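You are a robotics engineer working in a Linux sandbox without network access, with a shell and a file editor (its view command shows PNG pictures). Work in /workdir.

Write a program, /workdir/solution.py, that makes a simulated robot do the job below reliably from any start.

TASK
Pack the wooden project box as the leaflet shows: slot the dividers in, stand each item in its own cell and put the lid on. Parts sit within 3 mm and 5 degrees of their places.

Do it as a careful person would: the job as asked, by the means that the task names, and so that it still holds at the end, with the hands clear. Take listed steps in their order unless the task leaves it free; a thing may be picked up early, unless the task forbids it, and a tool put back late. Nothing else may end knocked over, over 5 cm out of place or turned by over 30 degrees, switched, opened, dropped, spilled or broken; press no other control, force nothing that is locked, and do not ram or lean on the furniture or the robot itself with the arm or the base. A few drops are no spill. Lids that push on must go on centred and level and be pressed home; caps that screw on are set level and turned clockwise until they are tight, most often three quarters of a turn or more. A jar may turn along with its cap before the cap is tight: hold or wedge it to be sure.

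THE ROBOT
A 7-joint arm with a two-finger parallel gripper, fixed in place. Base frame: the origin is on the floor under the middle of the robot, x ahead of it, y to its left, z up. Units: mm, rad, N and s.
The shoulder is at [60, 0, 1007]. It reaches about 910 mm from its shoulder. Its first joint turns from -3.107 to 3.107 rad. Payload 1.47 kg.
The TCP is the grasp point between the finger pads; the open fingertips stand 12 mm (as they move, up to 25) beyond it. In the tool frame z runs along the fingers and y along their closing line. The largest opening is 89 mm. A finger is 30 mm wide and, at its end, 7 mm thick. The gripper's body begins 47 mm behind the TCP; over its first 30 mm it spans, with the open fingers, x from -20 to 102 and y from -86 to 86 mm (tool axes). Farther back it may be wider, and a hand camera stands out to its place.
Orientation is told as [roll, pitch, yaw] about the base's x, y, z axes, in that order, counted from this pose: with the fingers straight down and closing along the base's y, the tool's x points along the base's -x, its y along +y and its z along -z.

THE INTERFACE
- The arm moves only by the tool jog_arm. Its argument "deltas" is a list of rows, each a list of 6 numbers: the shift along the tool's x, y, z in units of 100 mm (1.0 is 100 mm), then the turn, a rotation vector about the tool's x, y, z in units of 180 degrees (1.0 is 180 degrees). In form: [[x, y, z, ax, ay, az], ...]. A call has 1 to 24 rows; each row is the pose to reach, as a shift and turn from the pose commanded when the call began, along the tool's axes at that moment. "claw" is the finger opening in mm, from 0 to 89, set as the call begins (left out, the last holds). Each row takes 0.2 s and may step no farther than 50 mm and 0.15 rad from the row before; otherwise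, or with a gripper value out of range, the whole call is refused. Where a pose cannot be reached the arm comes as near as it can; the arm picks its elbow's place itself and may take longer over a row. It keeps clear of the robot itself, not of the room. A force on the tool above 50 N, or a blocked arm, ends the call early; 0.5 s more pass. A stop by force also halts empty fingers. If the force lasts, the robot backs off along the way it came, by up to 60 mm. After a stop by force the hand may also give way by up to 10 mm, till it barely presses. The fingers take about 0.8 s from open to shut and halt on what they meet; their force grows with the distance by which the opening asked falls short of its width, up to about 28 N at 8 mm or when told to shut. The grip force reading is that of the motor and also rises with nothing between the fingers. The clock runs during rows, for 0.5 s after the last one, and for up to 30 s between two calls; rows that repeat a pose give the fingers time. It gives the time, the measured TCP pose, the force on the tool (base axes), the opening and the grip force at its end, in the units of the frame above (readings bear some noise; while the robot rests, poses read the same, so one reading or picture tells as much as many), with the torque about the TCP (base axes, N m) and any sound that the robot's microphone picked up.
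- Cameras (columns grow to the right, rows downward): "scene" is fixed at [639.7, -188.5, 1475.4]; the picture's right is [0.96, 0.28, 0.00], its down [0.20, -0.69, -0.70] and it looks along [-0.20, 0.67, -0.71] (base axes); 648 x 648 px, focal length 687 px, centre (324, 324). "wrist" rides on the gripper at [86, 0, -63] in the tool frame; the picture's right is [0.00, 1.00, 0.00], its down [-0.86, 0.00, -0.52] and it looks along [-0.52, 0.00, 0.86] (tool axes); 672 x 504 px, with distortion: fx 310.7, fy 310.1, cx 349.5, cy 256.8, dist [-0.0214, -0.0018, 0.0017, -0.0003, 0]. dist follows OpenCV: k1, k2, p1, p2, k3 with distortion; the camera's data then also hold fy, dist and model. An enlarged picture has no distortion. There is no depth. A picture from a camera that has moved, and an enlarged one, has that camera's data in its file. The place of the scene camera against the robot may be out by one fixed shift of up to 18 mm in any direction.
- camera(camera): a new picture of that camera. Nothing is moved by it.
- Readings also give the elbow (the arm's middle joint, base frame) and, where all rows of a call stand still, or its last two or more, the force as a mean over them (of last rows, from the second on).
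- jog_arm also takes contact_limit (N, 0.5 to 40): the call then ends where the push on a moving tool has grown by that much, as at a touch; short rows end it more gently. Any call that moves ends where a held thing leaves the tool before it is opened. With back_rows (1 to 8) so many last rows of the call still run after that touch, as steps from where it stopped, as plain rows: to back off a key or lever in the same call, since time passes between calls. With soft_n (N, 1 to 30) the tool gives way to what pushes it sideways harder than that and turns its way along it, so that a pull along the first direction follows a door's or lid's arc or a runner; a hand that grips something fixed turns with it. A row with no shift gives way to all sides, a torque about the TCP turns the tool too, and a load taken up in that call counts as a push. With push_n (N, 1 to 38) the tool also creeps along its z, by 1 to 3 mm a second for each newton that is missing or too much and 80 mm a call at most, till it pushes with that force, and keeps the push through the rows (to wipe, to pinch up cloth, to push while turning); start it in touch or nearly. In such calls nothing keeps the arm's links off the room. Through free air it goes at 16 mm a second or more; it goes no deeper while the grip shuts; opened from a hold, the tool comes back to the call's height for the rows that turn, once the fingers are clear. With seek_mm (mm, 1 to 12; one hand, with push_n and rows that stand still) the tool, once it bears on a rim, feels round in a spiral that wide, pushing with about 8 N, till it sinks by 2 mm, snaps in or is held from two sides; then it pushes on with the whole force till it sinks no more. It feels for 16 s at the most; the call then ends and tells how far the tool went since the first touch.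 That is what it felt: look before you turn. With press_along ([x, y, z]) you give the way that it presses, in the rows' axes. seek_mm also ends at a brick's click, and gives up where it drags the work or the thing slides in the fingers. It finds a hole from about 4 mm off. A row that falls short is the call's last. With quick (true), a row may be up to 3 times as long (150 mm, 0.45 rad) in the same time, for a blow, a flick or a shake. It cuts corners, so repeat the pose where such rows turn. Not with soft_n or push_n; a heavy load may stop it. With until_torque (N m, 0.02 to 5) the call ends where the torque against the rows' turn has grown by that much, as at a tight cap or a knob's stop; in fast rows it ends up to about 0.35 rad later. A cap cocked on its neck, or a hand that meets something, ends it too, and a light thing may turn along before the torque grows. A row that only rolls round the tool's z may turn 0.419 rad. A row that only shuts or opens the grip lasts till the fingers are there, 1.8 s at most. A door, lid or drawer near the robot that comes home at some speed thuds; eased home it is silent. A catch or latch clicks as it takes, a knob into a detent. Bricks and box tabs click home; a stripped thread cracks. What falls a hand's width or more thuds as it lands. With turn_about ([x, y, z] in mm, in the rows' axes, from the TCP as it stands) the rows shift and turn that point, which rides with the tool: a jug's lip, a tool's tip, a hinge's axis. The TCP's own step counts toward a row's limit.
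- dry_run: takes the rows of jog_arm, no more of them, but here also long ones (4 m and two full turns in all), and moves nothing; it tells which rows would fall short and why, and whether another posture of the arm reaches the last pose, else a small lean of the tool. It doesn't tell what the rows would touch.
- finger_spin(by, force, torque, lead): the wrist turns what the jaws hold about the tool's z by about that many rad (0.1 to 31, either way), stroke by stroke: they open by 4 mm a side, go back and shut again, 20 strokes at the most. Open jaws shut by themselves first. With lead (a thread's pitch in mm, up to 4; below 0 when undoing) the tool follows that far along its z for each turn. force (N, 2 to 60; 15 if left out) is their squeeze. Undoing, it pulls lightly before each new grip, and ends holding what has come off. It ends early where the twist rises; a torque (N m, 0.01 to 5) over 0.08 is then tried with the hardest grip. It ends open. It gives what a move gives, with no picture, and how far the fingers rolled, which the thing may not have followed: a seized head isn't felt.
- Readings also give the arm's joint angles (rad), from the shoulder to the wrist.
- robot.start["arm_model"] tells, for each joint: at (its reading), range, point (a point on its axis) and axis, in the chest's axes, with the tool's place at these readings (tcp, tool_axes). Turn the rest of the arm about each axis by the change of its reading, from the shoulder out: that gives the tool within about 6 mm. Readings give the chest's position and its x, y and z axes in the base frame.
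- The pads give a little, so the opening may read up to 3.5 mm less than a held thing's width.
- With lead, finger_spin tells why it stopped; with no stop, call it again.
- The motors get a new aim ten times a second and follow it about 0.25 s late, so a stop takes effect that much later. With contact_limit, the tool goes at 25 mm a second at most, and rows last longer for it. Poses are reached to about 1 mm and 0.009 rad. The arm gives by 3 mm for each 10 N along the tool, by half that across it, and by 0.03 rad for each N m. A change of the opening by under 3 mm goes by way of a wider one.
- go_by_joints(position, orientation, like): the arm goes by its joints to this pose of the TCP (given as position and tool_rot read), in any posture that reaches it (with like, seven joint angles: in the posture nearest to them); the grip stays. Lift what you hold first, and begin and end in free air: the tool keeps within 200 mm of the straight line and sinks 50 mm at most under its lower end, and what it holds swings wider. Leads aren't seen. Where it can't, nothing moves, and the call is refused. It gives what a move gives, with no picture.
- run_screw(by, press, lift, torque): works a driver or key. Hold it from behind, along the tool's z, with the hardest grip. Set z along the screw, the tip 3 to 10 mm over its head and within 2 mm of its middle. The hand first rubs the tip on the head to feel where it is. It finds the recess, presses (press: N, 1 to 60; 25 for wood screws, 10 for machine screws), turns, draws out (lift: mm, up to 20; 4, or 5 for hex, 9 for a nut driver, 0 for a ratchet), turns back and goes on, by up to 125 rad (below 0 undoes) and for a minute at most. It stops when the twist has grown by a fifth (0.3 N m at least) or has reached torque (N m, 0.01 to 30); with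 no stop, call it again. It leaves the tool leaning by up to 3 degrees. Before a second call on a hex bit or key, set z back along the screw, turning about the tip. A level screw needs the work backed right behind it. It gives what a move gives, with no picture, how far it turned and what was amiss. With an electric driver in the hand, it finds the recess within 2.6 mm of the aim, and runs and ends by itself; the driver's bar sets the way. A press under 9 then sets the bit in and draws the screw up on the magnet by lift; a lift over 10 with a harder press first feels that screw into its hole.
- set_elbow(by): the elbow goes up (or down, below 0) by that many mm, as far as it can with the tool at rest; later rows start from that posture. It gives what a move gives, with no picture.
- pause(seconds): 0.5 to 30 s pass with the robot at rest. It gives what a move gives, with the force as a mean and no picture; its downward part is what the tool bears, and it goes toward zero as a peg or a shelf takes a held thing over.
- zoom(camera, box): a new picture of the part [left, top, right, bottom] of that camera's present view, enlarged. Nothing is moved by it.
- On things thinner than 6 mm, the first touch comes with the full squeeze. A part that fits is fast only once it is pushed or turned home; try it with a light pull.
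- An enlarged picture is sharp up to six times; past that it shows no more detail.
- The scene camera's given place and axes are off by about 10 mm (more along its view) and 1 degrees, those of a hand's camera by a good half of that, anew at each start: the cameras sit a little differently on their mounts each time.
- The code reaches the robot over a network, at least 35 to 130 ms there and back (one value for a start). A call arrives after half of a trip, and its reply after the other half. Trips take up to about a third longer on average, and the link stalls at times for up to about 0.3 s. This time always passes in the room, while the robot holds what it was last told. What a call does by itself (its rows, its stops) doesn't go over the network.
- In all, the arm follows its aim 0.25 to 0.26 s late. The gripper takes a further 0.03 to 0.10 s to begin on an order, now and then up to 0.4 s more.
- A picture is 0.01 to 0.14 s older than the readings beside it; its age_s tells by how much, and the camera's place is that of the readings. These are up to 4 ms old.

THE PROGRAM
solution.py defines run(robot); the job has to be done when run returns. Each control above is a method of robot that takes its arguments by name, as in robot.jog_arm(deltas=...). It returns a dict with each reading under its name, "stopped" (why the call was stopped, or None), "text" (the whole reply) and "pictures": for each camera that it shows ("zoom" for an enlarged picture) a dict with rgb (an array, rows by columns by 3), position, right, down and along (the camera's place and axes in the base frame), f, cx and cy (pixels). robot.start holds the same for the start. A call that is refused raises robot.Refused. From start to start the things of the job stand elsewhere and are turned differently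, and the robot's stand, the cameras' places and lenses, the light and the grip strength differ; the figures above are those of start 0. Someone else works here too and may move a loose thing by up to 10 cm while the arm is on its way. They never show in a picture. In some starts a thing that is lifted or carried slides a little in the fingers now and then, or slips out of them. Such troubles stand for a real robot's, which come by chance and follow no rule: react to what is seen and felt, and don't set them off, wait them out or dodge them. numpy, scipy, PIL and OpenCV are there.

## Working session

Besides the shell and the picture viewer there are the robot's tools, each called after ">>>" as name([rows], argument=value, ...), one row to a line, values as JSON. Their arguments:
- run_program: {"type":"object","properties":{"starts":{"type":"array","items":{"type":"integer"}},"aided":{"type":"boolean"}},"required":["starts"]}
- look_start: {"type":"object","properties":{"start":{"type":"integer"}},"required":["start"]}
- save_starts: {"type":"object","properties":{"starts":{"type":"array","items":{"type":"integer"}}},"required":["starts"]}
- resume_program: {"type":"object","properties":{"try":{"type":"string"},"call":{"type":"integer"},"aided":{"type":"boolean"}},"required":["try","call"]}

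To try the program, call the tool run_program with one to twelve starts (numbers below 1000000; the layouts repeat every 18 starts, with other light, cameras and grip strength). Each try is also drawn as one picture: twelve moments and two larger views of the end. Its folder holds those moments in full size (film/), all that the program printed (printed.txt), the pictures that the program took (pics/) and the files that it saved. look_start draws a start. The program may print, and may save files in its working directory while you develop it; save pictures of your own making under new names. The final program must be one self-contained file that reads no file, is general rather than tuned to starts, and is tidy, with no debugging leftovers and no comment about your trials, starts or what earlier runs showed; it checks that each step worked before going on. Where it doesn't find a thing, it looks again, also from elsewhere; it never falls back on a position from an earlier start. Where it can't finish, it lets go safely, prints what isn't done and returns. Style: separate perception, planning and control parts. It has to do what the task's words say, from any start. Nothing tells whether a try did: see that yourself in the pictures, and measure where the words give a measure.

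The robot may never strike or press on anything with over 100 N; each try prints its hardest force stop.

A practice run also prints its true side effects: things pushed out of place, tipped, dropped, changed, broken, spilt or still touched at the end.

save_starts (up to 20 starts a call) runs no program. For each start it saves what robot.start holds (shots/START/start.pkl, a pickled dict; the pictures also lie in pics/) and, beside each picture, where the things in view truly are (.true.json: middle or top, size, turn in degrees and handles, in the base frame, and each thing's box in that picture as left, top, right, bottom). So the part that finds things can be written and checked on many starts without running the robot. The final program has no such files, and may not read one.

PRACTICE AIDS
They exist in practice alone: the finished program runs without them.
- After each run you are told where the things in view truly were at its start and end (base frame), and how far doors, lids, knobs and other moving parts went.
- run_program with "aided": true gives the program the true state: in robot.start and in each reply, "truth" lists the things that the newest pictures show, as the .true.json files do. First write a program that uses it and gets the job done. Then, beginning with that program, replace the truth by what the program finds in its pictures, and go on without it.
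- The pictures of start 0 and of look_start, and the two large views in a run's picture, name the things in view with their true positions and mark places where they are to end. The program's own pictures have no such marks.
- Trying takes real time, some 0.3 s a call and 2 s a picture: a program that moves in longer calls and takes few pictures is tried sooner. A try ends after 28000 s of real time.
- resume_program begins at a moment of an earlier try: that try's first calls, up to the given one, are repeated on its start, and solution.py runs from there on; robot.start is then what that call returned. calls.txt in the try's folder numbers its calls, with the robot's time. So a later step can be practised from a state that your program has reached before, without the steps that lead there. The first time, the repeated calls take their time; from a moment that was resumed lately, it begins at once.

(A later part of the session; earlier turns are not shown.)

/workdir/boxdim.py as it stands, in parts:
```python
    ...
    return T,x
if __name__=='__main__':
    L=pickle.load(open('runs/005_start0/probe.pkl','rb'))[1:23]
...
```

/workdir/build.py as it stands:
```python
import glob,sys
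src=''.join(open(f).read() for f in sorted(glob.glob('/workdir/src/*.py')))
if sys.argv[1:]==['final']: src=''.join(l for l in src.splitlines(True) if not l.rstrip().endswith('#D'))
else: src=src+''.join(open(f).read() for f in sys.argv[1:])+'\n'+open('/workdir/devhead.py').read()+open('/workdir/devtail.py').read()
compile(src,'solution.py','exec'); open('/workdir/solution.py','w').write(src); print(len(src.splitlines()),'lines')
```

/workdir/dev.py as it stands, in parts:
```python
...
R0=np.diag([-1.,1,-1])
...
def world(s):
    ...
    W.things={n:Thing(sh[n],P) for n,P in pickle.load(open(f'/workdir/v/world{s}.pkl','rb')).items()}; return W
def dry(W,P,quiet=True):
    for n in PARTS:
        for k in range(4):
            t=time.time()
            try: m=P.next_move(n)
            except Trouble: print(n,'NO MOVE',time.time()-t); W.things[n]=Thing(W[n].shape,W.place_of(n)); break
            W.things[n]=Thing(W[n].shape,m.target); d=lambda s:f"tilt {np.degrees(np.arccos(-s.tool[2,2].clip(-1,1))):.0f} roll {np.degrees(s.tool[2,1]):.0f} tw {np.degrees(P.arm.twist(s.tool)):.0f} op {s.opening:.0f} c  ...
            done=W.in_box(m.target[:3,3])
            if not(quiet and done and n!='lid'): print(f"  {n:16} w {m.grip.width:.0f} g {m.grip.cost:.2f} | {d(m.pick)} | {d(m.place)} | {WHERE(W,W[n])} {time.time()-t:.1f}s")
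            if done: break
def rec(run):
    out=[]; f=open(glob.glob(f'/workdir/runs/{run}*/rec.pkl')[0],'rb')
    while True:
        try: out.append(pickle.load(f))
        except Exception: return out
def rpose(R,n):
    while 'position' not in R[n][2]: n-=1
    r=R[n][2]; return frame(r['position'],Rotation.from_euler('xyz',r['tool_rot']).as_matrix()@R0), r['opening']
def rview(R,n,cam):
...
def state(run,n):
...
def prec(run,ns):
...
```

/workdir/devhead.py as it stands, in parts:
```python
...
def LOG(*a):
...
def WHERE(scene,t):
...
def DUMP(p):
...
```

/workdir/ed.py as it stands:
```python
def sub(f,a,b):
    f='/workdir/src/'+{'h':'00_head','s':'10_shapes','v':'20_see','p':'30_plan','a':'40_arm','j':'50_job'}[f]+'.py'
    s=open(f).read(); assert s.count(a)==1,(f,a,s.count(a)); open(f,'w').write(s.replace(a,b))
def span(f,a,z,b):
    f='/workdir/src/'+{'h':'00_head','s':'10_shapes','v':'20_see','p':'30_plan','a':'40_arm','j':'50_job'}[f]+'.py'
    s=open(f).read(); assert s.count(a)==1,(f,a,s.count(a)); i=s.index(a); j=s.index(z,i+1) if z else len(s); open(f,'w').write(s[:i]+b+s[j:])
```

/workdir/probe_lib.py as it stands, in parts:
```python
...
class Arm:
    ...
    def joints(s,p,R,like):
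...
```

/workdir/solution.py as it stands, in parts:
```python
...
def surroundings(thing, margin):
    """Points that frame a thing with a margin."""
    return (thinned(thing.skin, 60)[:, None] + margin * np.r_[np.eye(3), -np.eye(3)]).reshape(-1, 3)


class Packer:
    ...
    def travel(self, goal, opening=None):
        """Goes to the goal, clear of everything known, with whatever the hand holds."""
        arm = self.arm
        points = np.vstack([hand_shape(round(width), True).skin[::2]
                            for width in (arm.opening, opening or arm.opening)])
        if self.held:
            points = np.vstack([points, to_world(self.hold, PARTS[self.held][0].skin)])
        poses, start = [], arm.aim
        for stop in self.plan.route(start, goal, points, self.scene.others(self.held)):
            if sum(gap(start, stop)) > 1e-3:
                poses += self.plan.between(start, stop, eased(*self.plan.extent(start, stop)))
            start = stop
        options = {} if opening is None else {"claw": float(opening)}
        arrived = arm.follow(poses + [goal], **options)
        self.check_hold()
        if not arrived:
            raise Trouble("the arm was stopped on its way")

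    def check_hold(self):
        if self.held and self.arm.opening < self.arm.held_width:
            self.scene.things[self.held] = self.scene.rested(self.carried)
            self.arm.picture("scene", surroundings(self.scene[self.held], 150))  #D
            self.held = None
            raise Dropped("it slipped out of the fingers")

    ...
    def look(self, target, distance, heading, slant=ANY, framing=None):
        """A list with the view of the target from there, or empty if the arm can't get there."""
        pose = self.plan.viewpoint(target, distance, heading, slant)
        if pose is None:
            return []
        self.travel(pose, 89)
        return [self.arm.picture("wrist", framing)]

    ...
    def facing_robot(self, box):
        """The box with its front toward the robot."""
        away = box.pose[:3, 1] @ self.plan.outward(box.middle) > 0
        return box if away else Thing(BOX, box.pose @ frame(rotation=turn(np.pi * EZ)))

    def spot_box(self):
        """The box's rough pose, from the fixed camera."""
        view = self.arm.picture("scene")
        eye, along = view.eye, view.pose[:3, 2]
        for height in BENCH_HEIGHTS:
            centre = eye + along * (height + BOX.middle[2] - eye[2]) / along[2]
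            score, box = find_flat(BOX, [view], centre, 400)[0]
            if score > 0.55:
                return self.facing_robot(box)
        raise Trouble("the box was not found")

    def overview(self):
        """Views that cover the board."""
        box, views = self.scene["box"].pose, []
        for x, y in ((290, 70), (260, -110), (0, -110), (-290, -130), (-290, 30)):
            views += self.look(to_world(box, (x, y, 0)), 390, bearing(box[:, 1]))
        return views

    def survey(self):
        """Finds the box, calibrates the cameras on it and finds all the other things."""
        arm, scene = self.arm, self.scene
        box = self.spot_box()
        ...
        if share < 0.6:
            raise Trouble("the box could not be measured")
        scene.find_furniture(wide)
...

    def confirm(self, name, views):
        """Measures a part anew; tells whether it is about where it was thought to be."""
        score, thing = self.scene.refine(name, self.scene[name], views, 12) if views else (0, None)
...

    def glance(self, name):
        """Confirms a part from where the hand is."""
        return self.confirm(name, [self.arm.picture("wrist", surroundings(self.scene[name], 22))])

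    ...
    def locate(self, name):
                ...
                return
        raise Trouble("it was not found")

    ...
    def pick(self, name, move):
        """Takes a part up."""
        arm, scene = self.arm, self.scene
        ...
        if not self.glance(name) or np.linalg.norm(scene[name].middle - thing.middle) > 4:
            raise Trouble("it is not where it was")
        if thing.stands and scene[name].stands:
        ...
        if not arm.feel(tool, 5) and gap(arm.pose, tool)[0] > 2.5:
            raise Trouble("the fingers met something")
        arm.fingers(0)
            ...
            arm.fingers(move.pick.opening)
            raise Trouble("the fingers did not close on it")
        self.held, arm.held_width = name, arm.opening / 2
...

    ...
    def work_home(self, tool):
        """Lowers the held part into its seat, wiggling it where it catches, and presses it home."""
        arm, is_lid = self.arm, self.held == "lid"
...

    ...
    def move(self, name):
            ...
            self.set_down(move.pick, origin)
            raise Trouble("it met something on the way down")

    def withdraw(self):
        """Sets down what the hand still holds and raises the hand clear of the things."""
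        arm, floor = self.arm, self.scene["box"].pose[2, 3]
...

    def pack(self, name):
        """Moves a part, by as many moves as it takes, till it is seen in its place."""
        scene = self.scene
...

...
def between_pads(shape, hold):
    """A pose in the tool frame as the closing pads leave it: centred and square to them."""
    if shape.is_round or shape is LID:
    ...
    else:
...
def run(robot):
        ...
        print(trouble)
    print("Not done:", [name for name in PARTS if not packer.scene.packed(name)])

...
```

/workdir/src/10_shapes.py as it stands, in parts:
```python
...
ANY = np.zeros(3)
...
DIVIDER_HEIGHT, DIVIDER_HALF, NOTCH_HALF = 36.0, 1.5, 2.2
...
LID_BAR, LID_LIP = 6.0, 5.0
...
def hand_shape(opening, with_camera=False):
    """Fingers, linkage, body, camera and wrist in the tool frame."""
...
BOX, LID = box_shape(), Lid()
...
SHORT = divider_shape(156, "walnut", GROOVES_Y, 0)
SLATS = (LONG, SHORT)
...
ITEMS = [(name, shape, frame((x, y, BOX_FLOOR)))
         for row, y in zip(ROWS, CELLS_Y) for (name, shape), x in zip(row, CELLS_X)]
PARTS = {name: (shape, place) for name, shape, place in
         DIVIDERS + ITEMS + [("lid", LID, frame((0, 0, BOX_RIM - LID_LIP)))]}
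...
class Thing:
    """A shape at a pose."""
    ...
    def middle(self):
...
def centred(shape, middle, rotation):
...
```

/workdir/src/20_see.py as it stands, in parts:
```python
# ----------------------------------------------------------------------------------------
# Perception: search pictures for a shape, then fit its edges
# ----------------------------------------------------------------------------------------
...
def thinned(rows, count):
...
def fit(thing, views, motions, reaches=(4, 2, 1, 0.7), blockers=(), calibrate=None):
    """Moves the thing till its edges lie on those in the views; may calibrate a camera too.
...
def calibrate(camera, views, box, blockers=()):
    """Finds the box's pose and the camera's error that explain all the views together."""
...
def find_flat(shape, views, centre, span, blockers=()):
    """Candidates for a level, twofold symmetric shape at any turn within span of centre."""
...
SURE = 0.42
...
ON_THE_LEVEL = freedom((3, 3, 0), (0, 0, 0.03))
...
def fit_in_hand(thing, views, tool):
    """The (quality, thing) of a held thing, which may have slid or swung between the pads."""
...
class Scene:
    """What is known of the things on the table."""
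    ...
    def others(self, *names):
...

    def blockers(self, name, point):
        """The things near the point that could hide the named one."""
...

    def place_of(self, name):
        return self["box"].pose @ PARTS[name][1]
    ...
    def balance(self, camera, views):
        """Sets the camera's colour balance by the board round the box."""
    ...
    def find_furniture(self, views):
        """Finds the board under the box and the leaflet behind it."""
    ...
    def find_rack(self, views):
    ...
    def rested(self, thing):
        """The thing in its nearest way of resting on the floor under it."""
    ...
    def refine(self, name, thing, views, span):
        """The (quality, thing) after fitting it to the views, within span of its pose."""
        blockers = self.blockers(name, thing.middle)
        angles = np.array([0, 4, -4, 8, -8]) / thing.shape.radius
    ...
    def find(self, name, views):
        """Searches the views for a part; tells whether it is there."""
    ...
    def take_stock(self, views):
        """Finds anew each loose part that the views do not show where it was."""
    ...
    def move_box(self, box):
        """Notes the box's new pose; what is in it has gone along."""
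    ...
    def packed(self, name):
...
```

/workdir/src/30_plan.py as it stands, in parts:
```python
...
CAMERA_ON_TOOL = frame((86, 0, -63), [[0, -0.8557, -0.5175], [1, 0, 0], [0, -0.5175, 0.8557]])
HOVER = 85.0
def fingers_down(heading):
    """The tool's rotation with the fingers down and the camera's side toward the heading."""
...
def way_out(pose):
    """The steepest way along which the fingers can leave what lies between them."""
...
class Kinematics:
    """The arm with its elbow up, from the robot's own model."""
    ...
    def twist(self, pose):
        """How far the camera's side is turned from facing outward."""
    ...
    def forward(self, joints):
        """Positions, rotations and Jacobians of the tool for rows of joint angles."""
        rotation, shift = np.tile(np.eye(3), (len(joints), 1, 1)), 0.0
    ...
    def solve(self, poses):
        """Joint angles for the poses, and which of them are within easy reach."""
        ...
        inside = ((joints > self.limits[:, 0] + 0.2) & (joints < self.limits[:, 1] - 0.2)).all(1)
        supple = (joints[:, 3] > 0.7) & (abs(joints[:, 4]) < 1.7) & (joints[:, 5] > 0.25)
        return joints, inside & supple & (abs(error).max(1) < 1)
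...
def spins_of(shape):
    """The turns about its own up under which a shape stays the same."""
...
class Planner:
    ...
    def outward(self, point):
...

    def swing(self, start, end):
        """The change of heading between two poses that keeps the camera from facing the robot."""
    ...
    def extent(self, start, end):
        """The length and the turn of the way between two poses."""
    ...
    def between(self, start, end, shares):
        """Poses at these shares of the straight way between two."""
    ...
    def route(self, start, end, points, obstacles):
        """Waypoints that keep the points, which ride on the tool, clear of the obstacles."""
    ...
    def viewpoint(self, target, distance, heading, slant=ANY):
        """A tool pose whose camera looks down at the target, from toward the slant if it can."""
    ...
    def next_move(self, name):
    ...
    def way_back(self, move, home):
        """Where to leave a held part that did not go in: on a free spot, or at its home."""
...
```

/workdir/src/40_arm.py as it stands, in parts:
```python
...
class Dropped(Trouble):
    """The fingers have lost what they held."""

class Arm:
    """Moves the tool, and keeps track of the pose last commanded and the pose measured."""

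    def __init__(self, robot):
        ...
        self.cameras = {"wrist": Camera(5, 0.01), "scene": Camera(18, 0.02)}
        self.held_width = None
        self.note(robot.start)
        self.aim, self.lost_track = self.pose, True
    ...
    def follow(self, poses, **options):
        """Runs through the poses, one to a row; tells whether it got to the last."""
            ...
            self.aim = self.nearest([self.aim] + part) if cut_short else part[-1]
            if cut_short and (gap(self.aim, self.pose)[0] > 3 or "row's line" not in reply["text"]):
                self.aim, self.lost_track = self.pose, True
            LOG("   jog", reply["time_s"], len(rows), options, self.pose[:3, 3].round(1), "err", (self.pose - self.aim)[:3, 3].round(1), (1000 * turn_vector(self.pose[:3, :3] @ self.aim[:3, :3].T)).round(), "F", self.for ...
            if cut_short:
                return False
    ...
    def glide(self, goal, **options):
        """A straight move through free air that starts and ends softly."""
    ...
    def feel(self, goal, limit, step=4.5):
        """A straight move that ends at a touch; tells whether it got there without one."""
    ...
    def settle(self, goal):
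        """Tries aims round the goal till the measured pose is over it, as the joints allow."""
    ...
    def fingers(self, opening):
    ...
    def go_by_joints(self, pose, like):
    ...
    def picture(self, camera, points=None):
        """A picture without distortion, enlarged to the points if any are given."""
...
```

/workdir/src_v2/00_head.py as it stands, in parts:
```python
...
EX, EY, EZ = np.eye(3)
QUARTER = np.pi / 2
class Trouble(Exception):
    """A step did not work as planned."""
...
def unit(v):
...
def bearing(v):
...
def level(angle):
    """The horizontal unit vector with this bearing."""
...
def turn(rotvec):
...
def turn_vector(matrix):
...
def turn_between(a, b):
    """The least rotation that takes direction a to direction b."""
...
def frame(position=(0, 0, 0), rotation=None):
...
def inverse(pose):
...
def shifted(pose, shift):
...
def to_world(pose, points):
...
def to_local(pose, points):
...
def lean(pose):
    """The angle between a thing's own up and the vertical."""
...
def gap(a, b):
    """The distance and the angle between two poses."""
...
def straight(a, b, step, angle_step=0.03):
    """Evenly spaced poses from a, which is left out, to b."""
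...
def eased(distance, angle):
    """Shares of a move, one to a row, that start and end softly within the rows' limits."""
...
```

```bash
cd /workdir && cat > k.py <<'E'
from ed import *
sub('a','''"row's line" not in reply["text"]''','''"contact_limit" not in options''')
sub('a','''        self.held_width = None
''','')
sub('a','''    """Moves the tool, and keeps track of the pose last commanded and the pose measured."""''','''    """Moves the tool, and keeps track of the pose last commanded (aim) and the pose measured.

    After a stop other than a touch the aim is known only roughly, till a move by joints.
    """''')
E
python3 k.py; cat > src/50_job.py <<'E'

# ----------------------------------------------------------------------------------------
# Control: moving about and looking
# ----------------------------------------------------------------------------------------

BENCH_HEIGHTS = (750, 710, 790)


def surroundings(thing, margin):
    """Points that frame a thing with a margin."""
    return (thinned(thing.skin, 60)[:, None] + margin * np.r_[np.eye(3), -np.eye(3)]).reshape(-1, 3)


class Explorer:
    """Takes the hand, with what it holds, safely about, and finds things with its camera."""

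    def __init__(self, robot):
        self.arm, self.scene = Arm(robot), Scene()
        self.plan = Planner(Kinematics(robot.start), self.scene)
        self.held, self.hold, self.held_width = None, None, None

    @property
    def carried(self):
        return Thing(PARTS[self.held][0], self.arm.pose @ self.hold)

    def check_hold(self):
        if self.held:
            self.scene.things[self.held] = self.carried
            if self.arm.opening < self.held_width / 2:
                self.scene.things[self.held] = self.scene.rested(self.carried)
                self.held = None
                raise Dropped("it slipped out of the fingers")

    def travel(self, goal, opening=None):
        """Goes to the goal, clear of everything known, with whatever the hand holds."""
        arm = self.arm
        points = np.vstack([hand_shape(round(width), True).skin[::2]
                            for width in (arm.opening, opening or arm.opening)])
        if self.held:
            points = np.vstack([points, to_world(self.hold, PARTS[self.held][0].skin)])
        poses, start = [], arm.aim
        for stop in self.plan.route(start, goal, points, self.scene.others(self.held)):
            if sum(gap(start, stop)) > 1e-3:
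                poses += self.plan.between(start, stop, eased(*self.plan.extent(start, stop)))
            start = stop
        options = {} if opening is None else {"claw": float(opening)}
        arrived = arm.follow(poses + [goal], **options)
        self.check_hold()
        if not arrived:
            raise Trouble("the arm was stopped on its way")

    def unfold(self, azimuth):
        """Brings the hand, by the joints, high over the table's edge, with the elbow up."""
        pose = self.plan.rest_pose(azimuth)
        self.arm.go_by_joints(pose, self.plan.arm.solve([pose])[0][0])

    def keep_posture(self):
        """Unfolds the arm anew if its elbow has wandered or its aim is in doubt."""
        if not self.held and (self.arm.lost_track or abs(self.arm.joints[2]) > 0.9):
            azimuth = self.plan.arm.azimuth(self.arm.pose[:3, 3])
            self.travel(self.plan.rest_pose(azimuth))
            self.unfold(azimuth)
            LOG("posture")  #D

    def look(self, target, distance, heading, slant=ANY, framing=None):
        """A list with the view of the target from there, or empty if the arm can't get there."""
        pose = self.plan.viewpoint(target, distance, heading, slant)
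        if pose is None:
            return []
        try:
            self.travel(pose, None if self.held else 89)
        except Trouble:
            if self.held:
                raise
            self.keep_posture()
            return []
        return [self.arm.picture("wrist", framing)]

    def look_round(self, target, distance, slants, framing=None):
        """Views of the target from several sides, with little turning of the wrist."""
        kinematics = self.plan.arm
        heading = kinematics.azimuth(target) + np.clip(kinematics.twist(self.arm.aim), -1.6, 1.6)
        return [view for slant in slants
                for view in self.look(target, distance, heading, slant, framing)]

    def look_widely(self, target):
        """Three views of the neighbourhood of the target."""
        azimuth = self.plan.arm.azimuth(target)
        return self.look_round(target, 290, [0.3 * level(azimuth + side) for side in (1.3, np.pi, -1.3)])

    def overview(self, spread=1.0, slant=0.0):
        """Views that cover the board."""
        box, views = self.scene["box"].pose, []
        for x, y in ((290, 70), (260, -110), (0, -110), (-290, -130), (-290, 30)):
            views += self.look(to_world(box, (spread * x, y, 0)), 390, bearing(box[:, 1]),
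                               slant * box[:3, 0])
        return views

    def facing_robot(self, box):
        """The box with its front toward the robot."""
        away = box.pose[:3, 1] @ self.plan.outward(box.middle) > 0
        return box if away else Thing(BOX, box.pose @ frame(rotation=turn(np.pi * EZ)))

    def first_views(self):
        """The fixed camera's view, then the hand's all round the robot's front."""
        yield self.arm.picture("scene")
        for azimuth in (0, 0.8, 1.6, -0.8, -1.6):
            self.unfold(azimuth)
            spot = self.plan.arm.shoulder * (1, 1, 0) + 600 * level(azimuth) + BENCH_HEIGHTS[0] * EZ
            yield self.arm.picture("scene")
            yield from self.look(spot, 480, azimuth, -0.3 * level(azimuth))

    def spot_box(self):
        """The box's rough pose."""
        for view in self.first_views():
            eye, along = view.eye, view.pose[:3, 2]
            for height in BENCH_HEIGHTS:
                centre = eye + along * (height + BOX.middle[2] - eye[2]) / along[2]
                score, box = find_flat(BOX, [view], centre, 400)[0]
                if score > 0.55:
                    return self.facing_robot(box)
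        raise Trouble("the box was not found")

    def survey(self):
        """Finds the box, calibrates the hand's camera on it and finds all the other things."""
        scene, camera = self.scene, self.arm.cameras["wrist"]
        box = self.spot_box()
        self.unfold(self.plan.arm.azimuth(box.middle))
        scene.things["box"] = box
        wide = self.overview()
        nearest = min(wide, key=lambda view: np.linalg.norm(view.eye - box.middle))
        box = self.facing_robot(find_flat(BOX, [nearest], box.middle, 110)[0][1])
        scene.things["box"], _ = calibrate(camera, wide, box)
        scene.balance(camera, wide)
        scene.find_furniture(wide)
        box, close = scene["box"], []
        self.keep_posture()
        for turned, distance, slant in ((1, 250, 0.55), (1, 230, 0), (0, 220, 0), (0, 270, 0.4),
                                        (-1, 230, 0), (-1, 250, 0.55)):
            heading = bearing(box.pose[:, 1]) + turned * QUARTER
            close += self.look(box.middle + 15 * EZ, distance, heading, slant * level(heading),
                               surroundings(box, 15))
        scene.things["box"], share = calibrate(camera, wide + close, box)
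        LOG("box", scene["box"].pose[:3, 3], np.degrees(bearing(scene["box"].pose[:, 0])), share, camera.error * [1, 1, 1, 100, 100, 100], len(wide), len(close))  #D
        if share < 0.6:
            raise Trouble("the box could not be measured")
        scene.find_furniture(wide)
        scene.find_rack(wide)
        for name in reversed(PARTS):
            if name not in scene.things:
                scene.find(name, wide)

    def measure_box(self):
        """Finds the box anew, near where it was; returns the views."""
        scene = self.scene
        views = self.look_widely(scene["box"].middle)
        if views:
            scene.move_box(self.facing_robot(find_flat(BOX, views, scene["box"].middle, 110)[0][1]))
            box, share = fit(scene["box"], views, ON_THE_LEVEL, blockers=scene.blockers("box"))
            LOG("box again", WHERE(scene, box), box.pose[:3, 3], share)  #D
            if share > 0.45:
                scene.move_box(box)
                return views
        raise Trouble("the box was not found again")

    def watch_box(self):
        """Looks whether the box is still where it was, and measures it anew if not."""
        box = self.scene["box"]
        view = self.arm.picture("wrist", surroundings(box, 12))
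        seen, share = fit(box, [view], ON_THE_LEVEL, (3, 2, 1, 0.7), self.scene.blockers("box"))
        LOG("watch", WHERE(self.scene, seen), share)  #D
        if share < 0.45 or np.linalg.norm(seen.skin - box.skin, axis=1).max() > 1.5:
            self.measure_box()

    def confirm(self, name, views, span=12):
        """Measures a part anew; tells whether it is about where it was thought to be."""
        scene = self.scene
        score, thing = scene.refine(name, scene[name], views, span) if views else (0, None)
        LOG("confirm", name, len(views), score, thing and WHERE(scene, thing))  #D
        if score > SURE:
            scene.things[name] = thing
            if thing.shape in SLATS and scene.packed(name):
                scene.things[name] = Thing(thing.shape, scene.place_of(name))
        return score > SURE

    def glance(self, name):
        """Confirms a part from where the hand is."""
        return self.confirm(name, [self.arm.picture("wrist", surroundings(self.scene[name], 22))])

    def inspect(self, name):
        """Confirms a part from two sides, or from more if it leans."""
        thing = self.scene[name]
        side = self.plan.arm.azimuth(thing.middle) + QUARTER
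        if thing.shape in SLATS:
            side = bearing(thing.pose[:, 0]) + QUARTER
        elif abs(thing.pose[2, 2]) < 0.9:
            side = bearing(thing.pose[:, 2])
        sides = (0, np.pi) if lean(thing.pose) < 0.1 else (0, QUARTER, np.pi)
        return self.confirm(name, self.look_round(
            thing.middle, 170 + 0.7 * thing.shape.radius,
            [0.38 * level(side + more) for more in sides], surroundings(thing, 22)))

    def search_for(self, name):
        """Looks round where a part was last, then everywhere; also notes what else has moved."""
        scene = self.scene
        searches = [functools.partial(self.overview, *way) for way in ((1, 0), (0.6, 0.2), (1.3, -0.2))]
        searches.insert(1, functools.partial(self.look_widely, scene["box"].middle))
        if name in scene.things:
            searches.insert(0, functools.partial(self.look_widely, scene[name].middle))
        for look in searches:
            self.keep_posture()
            views = look()
            scene.things.pop(name, None)
            scene.take_stock(views)
            DUMP(self)  #D
            if scene.find(name, views) and self.inspect(name):
                return
        scene.things.pop(name, None)
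        raise Trouble("it was not found")

    def locate(self, name):
        if name not in self.scene.things or not self.inspect(name):
            self.search_for(name)


# ----------------------------------------------------------------------------------------
# Control: the steps of the job
# ----------------------------------------------------------------------------------------

# Where a part that catches is tried next: along it and across it.
NUDGES = ((0, 0), (1.2, 0), (-1.2, 0), (0, 1.4), (0, -1.4), (2.6, 0), (-2.6, 0), (4, 0), (-4, 0))


class Packer(Explorer):
    def __init__(self, robot):
        super().__init__(robot)
        self.homes, self.hold_as_seen = {}, None

    def pick(self, move):
        """Takes a part up."""
        arm, scene, name, grip = self.arm, self.scene, move.name, move.grip
        thing, tool, out = scene[name], move.pick.tool, way_out(move.pick.tool)
        LOG("move", name, "w", grip.width, "tilt", np.degrees(np.arccos(min(1, -tool[2, 2]))), np.degrees(np.arccos(min(1, -move.place.tool[2, 2]))), "cost", move.cost, "to", WHERE(scene, Thing(thing.shape, move.target)))  #D
        self.travel(shifted(tool, HOVER * out), move.pick.opening)
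        if lean(thing.pose) < 0.02 and not scene.in_box(thing.middle):
            if not self.glance(name) or np.linalg.norm(scene[name].middle - thing.middle) > 4:
                raise Trouble("it is not where it was")
            if scene[name].stands:
                thing, tool = scene[name], shifted(tool, scene[name].middle - thing.middle)
            scene.things[name] = thing
        self.plan.failed_tools.append(tool)
        arm.glide(shifted(tool, 35 * out))
        if not arm.feel(tool, 5) and gap(arm.pose, tool)[0] > 2.5:
            raise Trouble("the fingers met something")
        if grip.width == DIVIDER_HEIGHT:
            arm.feel(shifted(tool, -2 * out), 2.5, 1)
        if grip.scoop is not None:
            arm.follow(straight(arm.aim, shifted(tool, 20 * EZ), 3))
        arm.fingers(0)
        self.held, self.held_width, self.hold_as_seen = name, min(arm.opening, grip.width), None
        self.hold = between_pads(thing.shape, inverse(arm.pose) @ thing.pose)
        if grip.scoop is not None:
            self.hold = inverse(grip.tool)
        if grip.width == 2 * DIVIDER_HALF and lean(thing.pose) > 0.1:
            arm.follow(straight(arm.aim, shifted(arm.aim, 12 * EZ), 2))
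        LOG("grip", name, arm.opening, grip.width)  #D
        if not max(grip.width - 6, 1) < arm.opening < grip.width + 3:
            self.held = None
            arm.fingers(move.pick.opening)
            raise Trouble("the fingers did not close on it")
        self.plan.failed_tools.pop()
        self.review_hold()
        arm.glide(shifted(arm.aim, HOVER * EZ))
        self.check_hold()

    def review_hold(self):
        """Looks whether the lid, if that is held, has turned or slid in the fingers."""
        if self.held != "lid":
            return
        arm, lid = self.arm, self.carried
        score, seen = fit_in_hand(lid, [arm.picture("wrist", surroundings(lid, 18))], arm.pose)
        seen, before = inverse(arm.pose) @ seen.pose, self.hold_as_seen
        slide = seen @ inverse(self.hold if before is None else before)
        skin = to_world(self.hold, LID.skin)
        moved = np.linalg.norm(to_world(slide, skin) - skin, axis=1).max()
        LOG("hold", self.held, score, "moved", moved, (slide @ self.hold - self.hold)[:3, 3], np.degrees(turn_vector(slide[:3, :3])))  #D
        if moved > (5 if before is None else 2.5) and score > 0.25:
            self.hold, self.hold_as_seen = slide @ self.hold, seen
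        elif before is None:
            self.hold_as_seen = seen

    def tool_for(self, move):
        """The tool's pose, near the planned one, that puts the part as it is held at its target."""
        wanted, target = move.place.tool @ self.hold, move.target
        if PARTS[self.held][0].is_round:
            rotation = turn_between(wanted[:3, 2], target[:3, 2]) @ wanted[:3, :3]
        else:
            rotation = max(((target @ spin)[:3, :3] for spin in spins_of(PARTS[self.held][0])),
                           key=lambda turned: turned[:, 0] @ wanted[:3, 0])
        return frame(target[:3, 3], rotation) @ inverse(self.hold)

    def stand(self, tool):
        """Lowers the held part till it touches; tells whether that was about the tool's pose."""
        arm = self.arm
        if arm.feel(shifted(tool, 5 * EZ), 4):
            arm.feel(shifted(tool, -8 * EZ), 2.5, 1.3)
        self.check_hold()
        LOG("stand", (arm.pose - tool)[:3, 3])  #D
        if arm.pose[2, 3] > tool[2, 3] + 18:
            return False
        arm.settle(tool)
        return True

    def work_home(self, tool):
        """Lowers the held part into its seat, wiggling it where it catches, and presses it home."""
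        arm, is_lid = self.arm, self.held == "lid"
        along, across = (tool @ self.hold)[:3, :2].T
        if is_lid:
            arm.glide(shifted(tool, 25 * EZ))
        home, caught_at = tool, np.inf
        for _ in range(2 * len(NUDGES)):
            arm.feel(shifted(home, -10 * EZ), 3, 2)
            self.check_hold()
            left = arm.pose[2, 3] - tool[2, 3]
            LOG("work", to_local(tool, arm.pose[:3, 3]), left)  #D
            if left < (LID_LIP / 2 if is_lid else 13):
                pressed = not arm.feel(shifted(home, -24 * EZ), 14 if is_lid else 8, 1.2)
                LOG("pressed", pressed, to_local(tool, arm.pose[:3, 3]), arm.force)  #D
                return pressed
            if left < caught_at - 4:
                centre, caught_at, nudges = home, left, list(NUDGES)
            if not nudges:
                break
            x, y = nudges.pop(0)
            home = shifted(centre, x * along + y * across)
            resting = shifted(home, (left - 1.5) * EZ)
            arm.follow([shifted(resting, level(angle)) for angle in np.linspace(0, 2 * np.pi, 9)]
                       + [resting])
        return False

    def set_down(self, move):
        """Puts the held part at its target and lets go; tells whether it would go there."""
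        arm, scene = self.arm, self.scene
        self.travel(shifted(self.tool_for(move), HOVER * EZ))
        if scene.in_box(move.target[:3, 3]):
            in_box = inverse(scene["box"].pose) @ move.place.tool
            self.watch_box()
            move.place.tool = scene["box"].pose @ in_box
        self.review_hold()
        tool = self.tool_for(move)
        if sum(gap(arm.aim, shifted(tool, HOVER * EZ))) > 0.01:
            self.travel(shifted(tool, HOVER * EZ))
        has_seat = not PARTS[move.name][0].is_round and lean(move.target) < 0.1
        if self.work_home(tool) if has_seat else self.stand(tool):
            self.let_go(move.place.opening)
            scene.things[move.name] = Thing(PARTS[move.name][0], move.target)
            return True
        arm.glide(shifted(arm.aim, (tool[2, 3] + HOVER - arm.aim[2, 3]) * EZ))
        self.check_hold()
        return False

    def let_go(self, opening):
        arm = self.arm
        self.held = None
        arm.fingers(opening)
        arm.glide(shifted(arm.aim, HOVER * way_out(arm.aim)))

    def make(self, move):
        """Carries a part to its target; where it does not go in, it is put aside."""
        self.keep_posture()
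        self.pick(move)
        if not (self.set_down(move) or self.set_down(move)):
            self.plan.failed_tools.append(move.place.tool)
            self.set_down(self.plan.way_back(move, self.homes.get(move.name, move.target)))
            raise Blocked("it met something on the way down")

    def withdraw(self):
        """Sets down what the hand still holds and raises the hand clear of the things."""
        arm, floor = self.arm, self.scene["box"].pose[2, 3]
        if self.held:
            arm.feel(shifted(arm.aim, (floor - arm.aim[2, 3]) * EZ), 3)
            self.scene.things[self.held] = self.carried
            self.let_go(arm.opening + 8)
        if arm.aim[2, 3] < floor + 130:
            out = way_out(arm.aim)
            arm.glide(shifted(arm.aim, (floor + 140 - arm.aim[2, 3]) * out / out[2]))

    def pack(self, name):
        """Moves a part, by as many moves as it takes, till it is seen in its place."""
        scene = self.scene
        self.plan.failed_tools.clear()
        if name not in scene.things or not scene[name].stands:
            self.locate(name)
        for _ in range(10):
            DUMP(self)  #D
            if scene.packed(name):
                return
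            moved = name
            try:
                move = self.plan.next_move(name)
                moved = move.name
                self.make(move)
                if not (scene[moved].stands and self.glance(moved) and scene.packed(moved)):
                    self.locate(moved)
            except Trouble as trouble:
                print(f"{moved}: {trouble}")
                LOG("TROUBLE", moved, trouble)  #D
                self.recover(moved, trouble)
        if not scene.packed(name):
            raise Trouble("it could not be put in its place")

    def recover(self, name, trouble):
        """Clears the hand away after a trouble and sees how things lie."""
        self.withdraw()
        self.keep_posture()
        if isinstance(trouble, Blocked):
            self.scene.take_stock(self.overview())
            self.check_contents()
        if isinstance(trouble, Dropped):
            self.search_for(name)
        else:
            self.locate(name)

    def check_contents(self):
        """Measures the box and each item in it once more."""
        scene, views = self.scene, self.measure_box()
        for name, _, _ in ITEMS:
            if name in scene.things and scene.in_box(scene[name].middle):
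                if not (self.confirm(name, views, 6) and scene.packed(name)):
                    self.locate(name)

    def undone(self):
        return [name for name in PARTS if "box" not in self.scene.things or not self.scene.packed(name)]

    def pack_all(self):
        self.survey()
        self.homes = {name: thing.pose for name, thing in self.scene.things.items()}
        for _ in range(2 * len(PARTS)):
            if self.undone() == ["lid"]:
                self.check_contents()
            if not self.undone():
                break
            self.pack(self.undone()[0])

    def finish(self):
        """Leaves the hand empty and well clear."""
        if "box" in self.scene.things:
            self.withdraw()
            self.travel(self.plan.rest_pose(self.plan.arm.azimuth(self.arm.pose[:3, 3])))


def between_pads(shape, hold):
    """A pose in the tool frame as the closing pads leave it: centred and square to them."""
    rotation = hold[:3, :3]
    if shape in SLATS:
        across = max(np.r_[rotation.T, -rotation.T], key=lambda axis: axis[1])
        squared = turn_between(across, EY)
    else:
        squared = turn_between(rotation[:, 2], unit(rotation[:, 2] * (1, 0, 1)))
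    return centred(shape, to_world(hold, shape.middle) * (1, 0, 1), squared @ rotation).pose


def run(robot):
    packer = Packer(robot)
    for stage in (packer.pack_all, packer.finish):
        try:
            stage()
        except (Trouble, robot.Refused) as trouble:
            print("Stopped:", trouble)
    DUMP(packer)  #D
    undone = packer.undone()
    print("Not done: " + ", ".join(undone) if undone else "The box is packed and its lid is on.")
E
cat > k.py <<'E'
from ed import *
sub('a','''class Arm:''','''class Blocked(Trouble):
    """What the fingers hold does not go where it should."""


class Arm:''')
sub('p','''    def swing(self''','''    def rest_pose(self, azimuth):
        return frame(self.arm.shoulder + 450 * level(azimuth) + 80 * EZ, fingers_down(azimuth))

    def swing(self''')
s=open('dev.py').read()
i=s.index('def dry('); j=s.index('def rec(')
s=s[:i]+'''def dry(W,P,quiet=True,names=PARTS):
    for n in names:
        for k in range(5):
            t=time.time()
            try: m=P.next_move(n)
            except Trouble: print(n,'NO MOVE',time.time()-t); W.things[n]=Thing(W[n].shape,W.place_of(n)); break
            W.things[m.name]=Thing(W[m.name].shape,m.target); d=lambda s:f"tilt {np.degrees(np.arccos(-s.tool[2,2].clip(-1,1))):.0f} roll {np.degrees(s.tool[2,1]):.0f} tw {np.degrees(P.arm.twist(s.tool)):.0f} op {s.opening:.0f} c {s.cost:.2f}"
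            done=W.packed(n)
            if not(quiet and done and k==0 and m.cost<2.5): print(f"  {m.name:16} w {m.grip.width:.0f} g {m.grip.cost:.2f} | {d(m.pick)} | {d(m.place)} | {WHERE(W,W[m.name])} {time.time()-t:.1f}s")
            if done: break
'''+s[j:]
open('dev.py','w').write(s)
E
python3 k.py; cat > k.py <<'E'
from dev import *
for s in (3,6,10,17):
    W=world(s); print(s); dry(W,Planner(Kinematics(start(s)),W))
W,_=state('008_start24',30); print(24); dry(W,Planner(Kinematics(start(6)),W))
E
time python3 k.py
```

```text
3
  orange bottle    w 32 g 1.20 | tilt 32 roll 0 tw 54 op 50 c 0.71 | tilt 60 roll -0 tw -54 op 42 c 1.72 | [-327.0 -20.0 0.0] lean 0.0 yaw 55.0 5.1s
  orange bottle    w 23 g 0.43 | tilt 0 roll 0 tw -3 op 41 c 0.00 | tilt 0 roll 0 tw 13 op 33 c 0.00 | [-26.0 50.0 5.0] lean 0.0 yaw 90.0 2.7s
6
  black bottle     w 32 g 0.25 | tilt 20 roll -0 tw -4 op 50 c 0.18 | tilt 20 roll -0 tw 28 op 42 c 0.20 | [-206.9 -152.2 0.0] lean 0.0 yaw 145.0 0.7s
  black bottle     w 23 g 0.43 | tilt 0 roll -0 tw -2 op 41 c 0.00 | tilt 0 roll 0 tw -37 op 26 c 1.03 | [78.0 50.0 5.0] lean 0.0 yaw 50.0 3.0s
  purple spool     w 34 g 1.63 | tilt 27 roll 20 tw 62 op 52 c 1.53 | tilt 19 roll -0 tw 91 op 44 c 0.37 | [-157.1 -81.6 17.9] lean 91.0 yaw -157.8 19.9s
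  purple spool     w 34 g 0.55 | tilt 31 roll 0 tw 88 op 52 c 1.15 | tilt 60 roll -0 tw -53 op 44 c 1.71 | [-206.9 -152.2 0.0] lean 0.0 yaw 65.0 5.2s
  purple spool     w 34 g 0.67 | tilt 0 roll 0 tw -2 op 52 c 0.00 | tilt 0 roll 0 tw 49 op 44 c 0.07 | [26.0 0.0 5.0] lean 0.0 yaw 140.0 4.7s
10
  black bottle     w 32 g 0.88 | tilt 3 roll -0 tw 33 op 50 c 0.16 | tilt 0 roll 0 tw 91 op 42 c 0.21 | [-170.4 -28.1 16.1] lean 90.0 yaw -146.9 33.7s
  black bottle     w 32 g 0.66 | tilt 20 roll 0 tw 89 op 50 c 0.78 | tilt 70 roll -0 tw -56 op 42 c 2.31 | [-39.1 -152.2 0.0] lean 0.0 yaw 59.9 6.7s
  black bottle     w 23 g 0.43 | tilt 0 roll 0 tw -4 op 41 c 0.00 | tilt 0 roll 0 tw 34 op 26 c 1.03 | [78.0 50.0 5.0] lean 0.0 yaw 130.0 3.5s
  edge slicker     w 18 g 0.69 | tilt 30 roll -0 tw -1 op 36 c 0.41 | tilt 30 roll -0 tw 23 op 28 c 0.42 | [-315.1 -140.2 0.0] lean 0.0 yaw 159.9 1.1s
  edge slicker     w 18 g 0.55 | tilt 0 roll 0 tw 3 op 36 c 0.00 | tilt 0 roll 0 tw -23 op 21 c 0.60 | [-78.0 -50.0 5.0] lean 0.0 yaw 90.0 2.9s
  beeswax stick    w 32 g 0.20 | tilt 20 roll -0 tw 1 op 50 c 0.18 | tilt 20 roll -0 tw -3 op 42 c 0.18 | [-255.1 -128.2 -0.0] lean 0.0 yaw 129.9 1.1s
  beeswax stick    w 32 g 0.49 | tilt 0 roll -0 tw -3 op 50 c 0.00 | tilt 0 roll 0 tw -18 op 42 c 0.04 | [-26.0 -50.0 5.0] lean 0.0 yaw 90.0 4.0s
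  leather stamp    w 18 g 0.96 | tilt 20 roll -0 tw 5 op 36 c 0.18 | tilt 20 roll -0 tw -3 op 28 c 0.18 | [-255.1 -128.2 0.0] lean 0.0 yaw 129.9 1.2s
  leather stamp    w 18 g 0.79 | tilt 0 roll -0 tw -3 op 36 c 0.00 | tilt 0 roll 0 tw -7 op 21 c 0.59 | [78.0 -50.0 5.0] lean 0.0 yaw 90.0 4.5s
17
  beeswax stick    w 32 g 0.80 | tilt 1 roll 0 tw 40 op 50 c 0.11 | tilt 0 roll -0 tw -88 op 42 c 0.20 | [-323.8 -146.2 16.0] lean 90.0 yaw 40.7 39.3s
  beeswax stick    w 32 g 1.07 | tilt 40 roll 0 tw -88 op 50 c 1.22 | tilt 50 roll -0 tw -38 op 42 c 1.18 | [-266.9 -20.3 0.0] lean 0.0 yaw 85.0 8.3s
  beeswax stick    w 32 g 0.49 | tilt 0 roll 0 tw 3 op 50 c 0.00 | tilt 0 roll 0 tw -12 op 42 c 0.04 | [-26.0 -50.0 5.0] lean 0.0 yaw 90.0 4.4sTraceback (most recent call last):
  File "/workdir/k.py", line 4, in <module>
    W,_=state('008_start24',30); print(24); dry(W,Planner(Kinematics(start(6)),W))
        ~~~~~^^^^^^^^^^^^^^^^^^
  File "/workdir/dev.py", line 68, in state
    _,poses,cams=[s for s in states(run) if s[0]<=n][-1]
                 ~~~~~~~~~~~~~~~~~~~~~~~~~~~~~~~~~~~^^^^
IndexError: list index out of range

real	5m1.378s
user	5m0.612s
sys	0m0.088s
```

```bash
cd /workdir && cat > k.py <<'E'
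from dev import *
W,_=state('008_start24',640); R=prec('008_start24',[1]); K=Kinematics(R[0][2]); print(K.shoulder,np.linalg.norm((W['purple spool'].middle-K.shoulder)[:2]), np.linalg.norm((world(6)['purple spool'].middle-K.shoulder)[:2]))
P=Planner(K,W); dry(W,P,names=['purple spool'])
E
time python3 k.py; python3 build.py
```

```text
[  60.1    0.1 1007. ] 826.9634476296586 825.8079662724424
  purple spool     w 34 g 1.63 | tilt 27 roll 20 tw 62 op 40 c 1.98 | tilt 19 roll -0 tw 91 op 44 c 0.37 | [-157.4 -81.9 17.9] lean 91.0 yaw -157.7 20.9s
  purple spool     w 34 g 0.55 | tilt 31 roll 0 tw 88 op 52 c 1.15 | tilt 60 roll -0 tw 50 op 44 c 1.71 | [68.8 -152.4 0.0] lean 0.0 yaw 135.0 6.0s
  purple spool     w 34 g 0.04 | tilt 0 roll -0 tw -1 op 52 c 0.00 | tilt 0 roll 0 tw 39 op 44 c 0.24 | [26.0 0.0 5.0] lean 0.0 yaw 130.0 1.3s
2093 lines
real	0m28.796s
user	0m28.370s
sys	0m0.156s
```

```bash
cd /workdir && python3 - <<'E'
from ed import *
sub('p','joints[:, 3] > 0.7','joints[:, 3] > 0.6')
E
python3 build.py
```

```text
2093 lines
```

>>> run_program(starts=[20,24])

```text
start 20: the program crashed; ended at 88 s after 39 calls; force stops 0; side effects: pb long1 is still touched; picture: runs/010_start20/film.png
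truly, at the start (base frame, mm): long divider middle [525.0, 151.0, 767.0], turned -45.0 degrees; long divider middle [547.0, 172.0, 767.0], turned -45.0 degrees; short divider middle [460.0, 85.0, 767.0], turned -45.0 degrees; short divider middle [482.0, 107.0, 767.0], turned -45.0 degrees; short divider middle [503.0, 129.0, 767.0], turned -45.0 degrees; small dye bottle middle [322.0, 211.0, 778.0], turned 103.0 degrees; small dye bottle middle [90.0, 702.0, 769.0], turned 52.0 degrees; small dye bottle middle [177.0, 556.0, 778.0], turned -14.0 degrees; small dye bottle middle [350.0, 593.0, 778.0], turned 7.0 degrees; waxed thread spool middle [234.0, 674.0, 777.0], turned 71.0 degrees; waxed thread spool middle [58.0, 441.0, 777.0], turned -50.0 degrees; waxed thread spool middle [21.0, 523.0, 777.0], turned -11.0 degrees; waxed thread spool middle [127.0, 488.0, 777.0], turned 110.0 degrees; edge slicker middle [2.0, 595.0, 769.0], turned -75.0 degrees; beeswax stick middle [195.0, 463.0, 776.0], turned -96.0 degrees; rivet tin middle [260.0, 347.0, 776.0], turned 133.0 degrees
truly, at the end (base frame, mm): long divider middle [525.0, 151.0, 767.0], turned -45.0 degrees; long divider middle [429.0, 420.0, 857.0], turned 135.0 degrees; short divider middle [460.0, 85.0, 767.0], turned -45.0 degrees; short divider middle [482.0, 107.0, 767.0], turned -45.0 degrees; short divider middle [503.0, 129.0, 767.0], turned -45.0 degrees; small dye bottle middle [322.0, 211.0, 778.0], turned 103.0 degrees; small dye bottle middle [90.0, 702.0, 769.0], turned 52.0 degrees; small dye bottle middle [177.0, 556.0, 778.0], turned -14.0 degrees; waxed thread spool middle [234.0, 674.0, 777.0], turned 71.0 degrees; waxed thread spool middle [58.0, 441.0, 777.0], turned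 -50.0 degrees; waxed thread spool middle [21.0, 523.0, 777.0], turned -11.0 degrees; waxed thread spool middle [127.0, 488.0, 777.0], turned 110.0 degrees; edge slicker middle [2.0, 595.0, 769.0], turned -75.0 degrees; beeswax stick middle [195.0, 463.0, 776.0], turned -96.0 degrees; rivet tin middle [260.0, 347.0, 776.0], turned 133.0 degrees; short leather stamp middle [259.0, 527.0, 778.0], turned -123.0 degrees
Traceback (most recent call last):
  File "solution.py", line 2092, in run
    try: _run(_Rec(robot))
         ~~~~^^^^^^^^^^^^^
  File "solution.py", line 2051, in run
    stage()
    ~~~~~^^
  File "solution.py", line 2027, in pack_all
    self.pack(self.undone()[0])
    ~~~~~~~~~^^^^^^^^^^^^^^^^^^
  File "solution.py", line 1986, in pack
    self.make(move)
    ~~~~~~~~~^^^^^^
  File "solution.py", line 1956, in make
    if not (self.set_down(move) or self.set_down(move)):
            ~~~~~~~~~~~~~^^^^^^
  File "solution.py", line 1931, in set_down
    self.watch_box()
    ~~~~~~~~~~~~~~^^
  File "solution.py", line 1754, in watch_box
    seen, share = fit(box, [view], ON_THE_LEVEL, (3, 2, 1, 0.7), self.scene.blockers("box"))
                                                                 ~~~~~~~~~~~~~~~~~~~^^^^^^^
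TypeError: Scene.blockers() missing 1 required positional argument: 'point'

start 24: the program crashed; ended at 95 s after 37 calls; force stops 0; side effects: pb long1 is still touched; picture: runs/010_start24/film.png
truly, at the start (base frame, mm): long divider middle [596.0, 221.0, 767.0], turned -45.0 degrees; long divider middle [618.0, 243.0, 767.0], turned -45.0 degrees; short divider middle [530.0, 155.0, 767.0], turned -45.0 degrees; short divider middle [552.0, 177.0, 767.0], turned -45.0 degrees; short divider middle [574.0, 199.0, 767.0], turned -45.0 degrees; small dye bottle middle [314.0, 704.0, 778.0], turned 64.0 degrees; small dye bottle middle [92.0, 715.0, 769.0], turned 31.0 degrees; small dye bottle middle [232.0, 502.0, 778.0], turned 111.0 degrees; small dye bottle middle [280.0, 761.0, 778.0], turned -34.0 degrees; waxed thread spool middle [351.0, 662.0, 777.0], turned 139.0 degrees; waxed thread spool middle [151.0, 551.0, 777.0], turned -168.0 degrees; waxed thread spool middle [194.0, 816.0, 757.0], turned 43.0 degrees; waxed thread spool middle [267.0, 379.0, 777.0], turned 161.0 degrees; edge slicker middle [255.0, 442.0, 778.0], turned 138.0 degrees; beeswax stick middle [218.0, 587.0, 776.0], turned 12.0 degrees; rivet tin middle [298.0, 623.0, 776.0], turned 110.0 degrees
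truly, at the end (base frame, mm): long divider middle [596.0, 221.0, 767.0], turned -45.0 degrees; long divider middle [498.0, 491.0, 858.0], turned 135.0 degrees; short divider middle [530.0, 155.0, 767.0], turned -45.0 degrees; short divider middle [552.0, 177.0, 767.0], turned -45.0 degrees; short divider middle [574.0, 199.0, 767.0], turned -45.0 degrees; small dye bottle middle [314.0, 704.0, 778.0], turned 64.0 degrees; small dye bottle middle [232.0, 502.0, 778.0], turned 111.0 degrees; small dye bottle middle [280.0, 761.0, 778.0], turned -34.0 degrees; waxed thread spool middle [351.0, 662.0, 777.0], turned 139.0 degrees; waxed thread spool middle [151.0, 551.0, 777.0], turned -168.0 degrees; waxed thread spool middle [267.0, 379.0, 777.0], turned 161.0 degrees; edge slicker middle [255.0, 442.0, 778.0], turned 138.0 degrees; beeswax stick middle [218.0, 587.0, 776.0], turned 12.0 degrees; short leather stamp middle [347.0, 361.0, 778.0], turned 86.0 degrees; clear box lid middle [711.0, 315.0, 767.0], turned -45.0 degrees; wooden project box middle [481.0, 474.0, 784.0], turned -45.0 degrees
Traceback (most recent call last):
  File "solution.py", line 2092, in run
    try: _run(_Rec(robot))
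         ~~~~^^^^^^^^^^^^^
  File "solution.py", line 2051, in run
    stage()
    ~~~~~^^
  File "solution.py", line 2027, in pack_all
    self.pack(self.undone()[0])
    ~~~~~~~~~^^^^^^^^^^^^^^^^^^
  File "solution.py", line 1986, in pack
    self.make(move)
    ~~~~~~~~~^^^^^^
  File "solution.py", line 1956, in make
    if not (self.set_down(move) or self.set_down(move)):
            ~~~~~~~~~~~~~^^^^^^
  File "solution.py", line 1931, in set_down
    self.watch_box()
    ~~~~~~~~~~~~~~^^
  File "solution.py", line 1754, in watch_box
    seen, share = fit(box, [view], ON_THE_LEVEL, (3, 2, 1, 0.7), self.scene.blockers("box"))
                                                                 ~~~~~~~~~~~~~~~~~~~^^^^^^^
TypeError: Scene.blockers() missing 1 required positional argument: 'point'
```

```bash
cd /workdir && python3 - <<'E'
from ed import *
span('v','    def blockers(self','    def place_of','''    def blockers(self, name, thing=None):
        """The things near the named one, or near another pose of it, that could hide it."""
        thing = thing or self[name]
        return [other for other in self.others(name, "board", "table", "leaflet")
                if np.linalg.norm(other.middle - thing.middle)
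                < other.shape.radius + thing.shape.radius + 40]

''')
import re
s=open('src/20_see.py').read().replace('self.blockers(name, thing.middle)','self.blockers(name, thing)'); open('src/20_see.py','w').write(s)
E
python3 build.py; python3 -m pylint --version 2>&1 | head -1;  python3 -m pyflakes --version 2>&1 | head -1; cat > mock.py <<'E'
"""Runs the job logic against a crude stand-in robot, to catch coding errors."""
from dev import *
import builtins
class Fake:
    class Refused(Exception): pass
    def __init__(s,st): s.start=st; s.P=frame(st['position'],R0); s.o=89; s.pk=None
    def rep(s,stopped=None):
        return {'position':s.P[:3,3].tolist(),'tool_rot':Rotation.from_matrix(s.P[:3,:3]@R0).as_euler('xyz').tolist(),'opening':s.o,'joint angles':[0]*7,'force':[0,0,0],'stopped':stopped,'text':'chest axes\n','time_s':0,'torque':0,'grasp_force':0}
    def jog_arm(s,deltas,claw=None,contact_limit=None):
        assert 0<len(deltas)<=24; P0=s.P; last=np.eye(4)
        if claw is not None: s.o=claw if claw else s.w
        for d in np.array(deltas):
            T=frame(d[:3]*100,turn(d[3:]*np.pi)); g=gap(T,last); assert g[0]<=50 and g[1]<=.15,g; last=T; s.P=P0@T
            if contact_limit and s.pk.held and (s.P@s.pk.hold)[2,3]<s.z: return s.rep('touch')
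        return s.rep()
    def go_by_joints(s,position,orientation,like): s.P=frame(position,Rotation.from_euler('xyz',orientation).as_matrix()@R0); return s.rep()
    def zoom(s,camera,box):
        C=s.P@CAMERA_ON_TOOL; return {'pictures':{'zoom':dict(s.start['pictures']['wrist'],position=C[:3,3],right=C[:3,0],down=C[:3,1],along=C[:3,2])}}
def mock(s,edit=None,names=None):
    F=Fake(start(s)); p=Packer(F); F.pk=p
    def survey():
        p.scene.things.update(world(s).things); p.unfold(1.)
        for n in PARTS:
            if names and n not in names: p.scene.things[n]=Thing(PARTS[n][0],p.scene.place_of(n))
        if edit: edit(p.scene)
    p.survey=survey
    ref=p.scene.refine
    p.scene.refine=lambda n,t,v,sp:(ref(n,t,v,sp) and 1,t)
    pick=p.pick
    def pk(m): F.w=m.grip.width-.5; F.z=m.target[2,3]; pick(m)
    p.pick=pk
    g=Packer.pick.__globals__; ff=g['fit']
    g['fit']=lambda t,*a,**k:(ff(t,*a,**k) and t,1)
    g['find_flat']=lambda *a:[(1,p.scene['box'])]
    g['fit_in_hand']=lambda t,*a:(1,t)
    g['LOG']=lambda *a: a[0] in('move','TROUBLE') and print(*a)
    p.pack_all(); p.finish(); print('undone',p.undone())
if __name__=='__main__':
    def ed(W): W.things['short divider 3']=Thing(SHORT,W['box'].pose@frame((150,-30,1.5),turn(1.4*EZ)@turn(QUARTER*EX)))
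    mock(8,ed,['short divider 3','lid'] +[n for n,_,_ in ITEMS])
E
time python3 mock.py 2>&1 | cut -c1-160 | tail -22
```

```text
2095 lines
python3.13: No module named pylint
python3.13: No module named pyflakes
TROUBLE short divider 3 the hand cannot get at it
short divider 3: the hand cannot get at it
TROUBLE short divider 3 the hand cannot get at it
short divider 3: the hand cannot get at it
TROUBLE short divider 3 the hand cannot get at it
short divider 3: the hand cannot get at it
TROUBLE short divider 3 the hand cannot get at it
short divider 3: the hand cannot get at it
TROUBLE short divider 3 the hand cannot get at it
Traceback (most recent call last):
  File "/workdir/mock.py", line 40, in <module>
    mock(8,ed,['short divider 3','lid'] +[n for n,_,_ in ITEMS])
    ~~~~^^^^^^^^^^^^^^^^^^^^^^^^^^^^^^^^^^^^^^^^^^^^^^^^^^^^^^^^
  File "/workdir/mock.py", line 37, in mock
    p.pack_all(); p.finish(); print('undone',p.undone())
    ~~~~~~~~~~^^
  File "/workdir/src/50_job.py", line 443, in pack_all
    self.pack(self.undone()[0])
    ~~~~~~~~~^^^^^^^^^^^^^^^^^^
  File "/workdir/src/50_job.py", line 410, in pack
    raise Trouble("it could not be put in its place")
dev.Trouble: it could not be put in its place
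real	0m5.133s
user	0m5.179s
sys	0m0.120s
```

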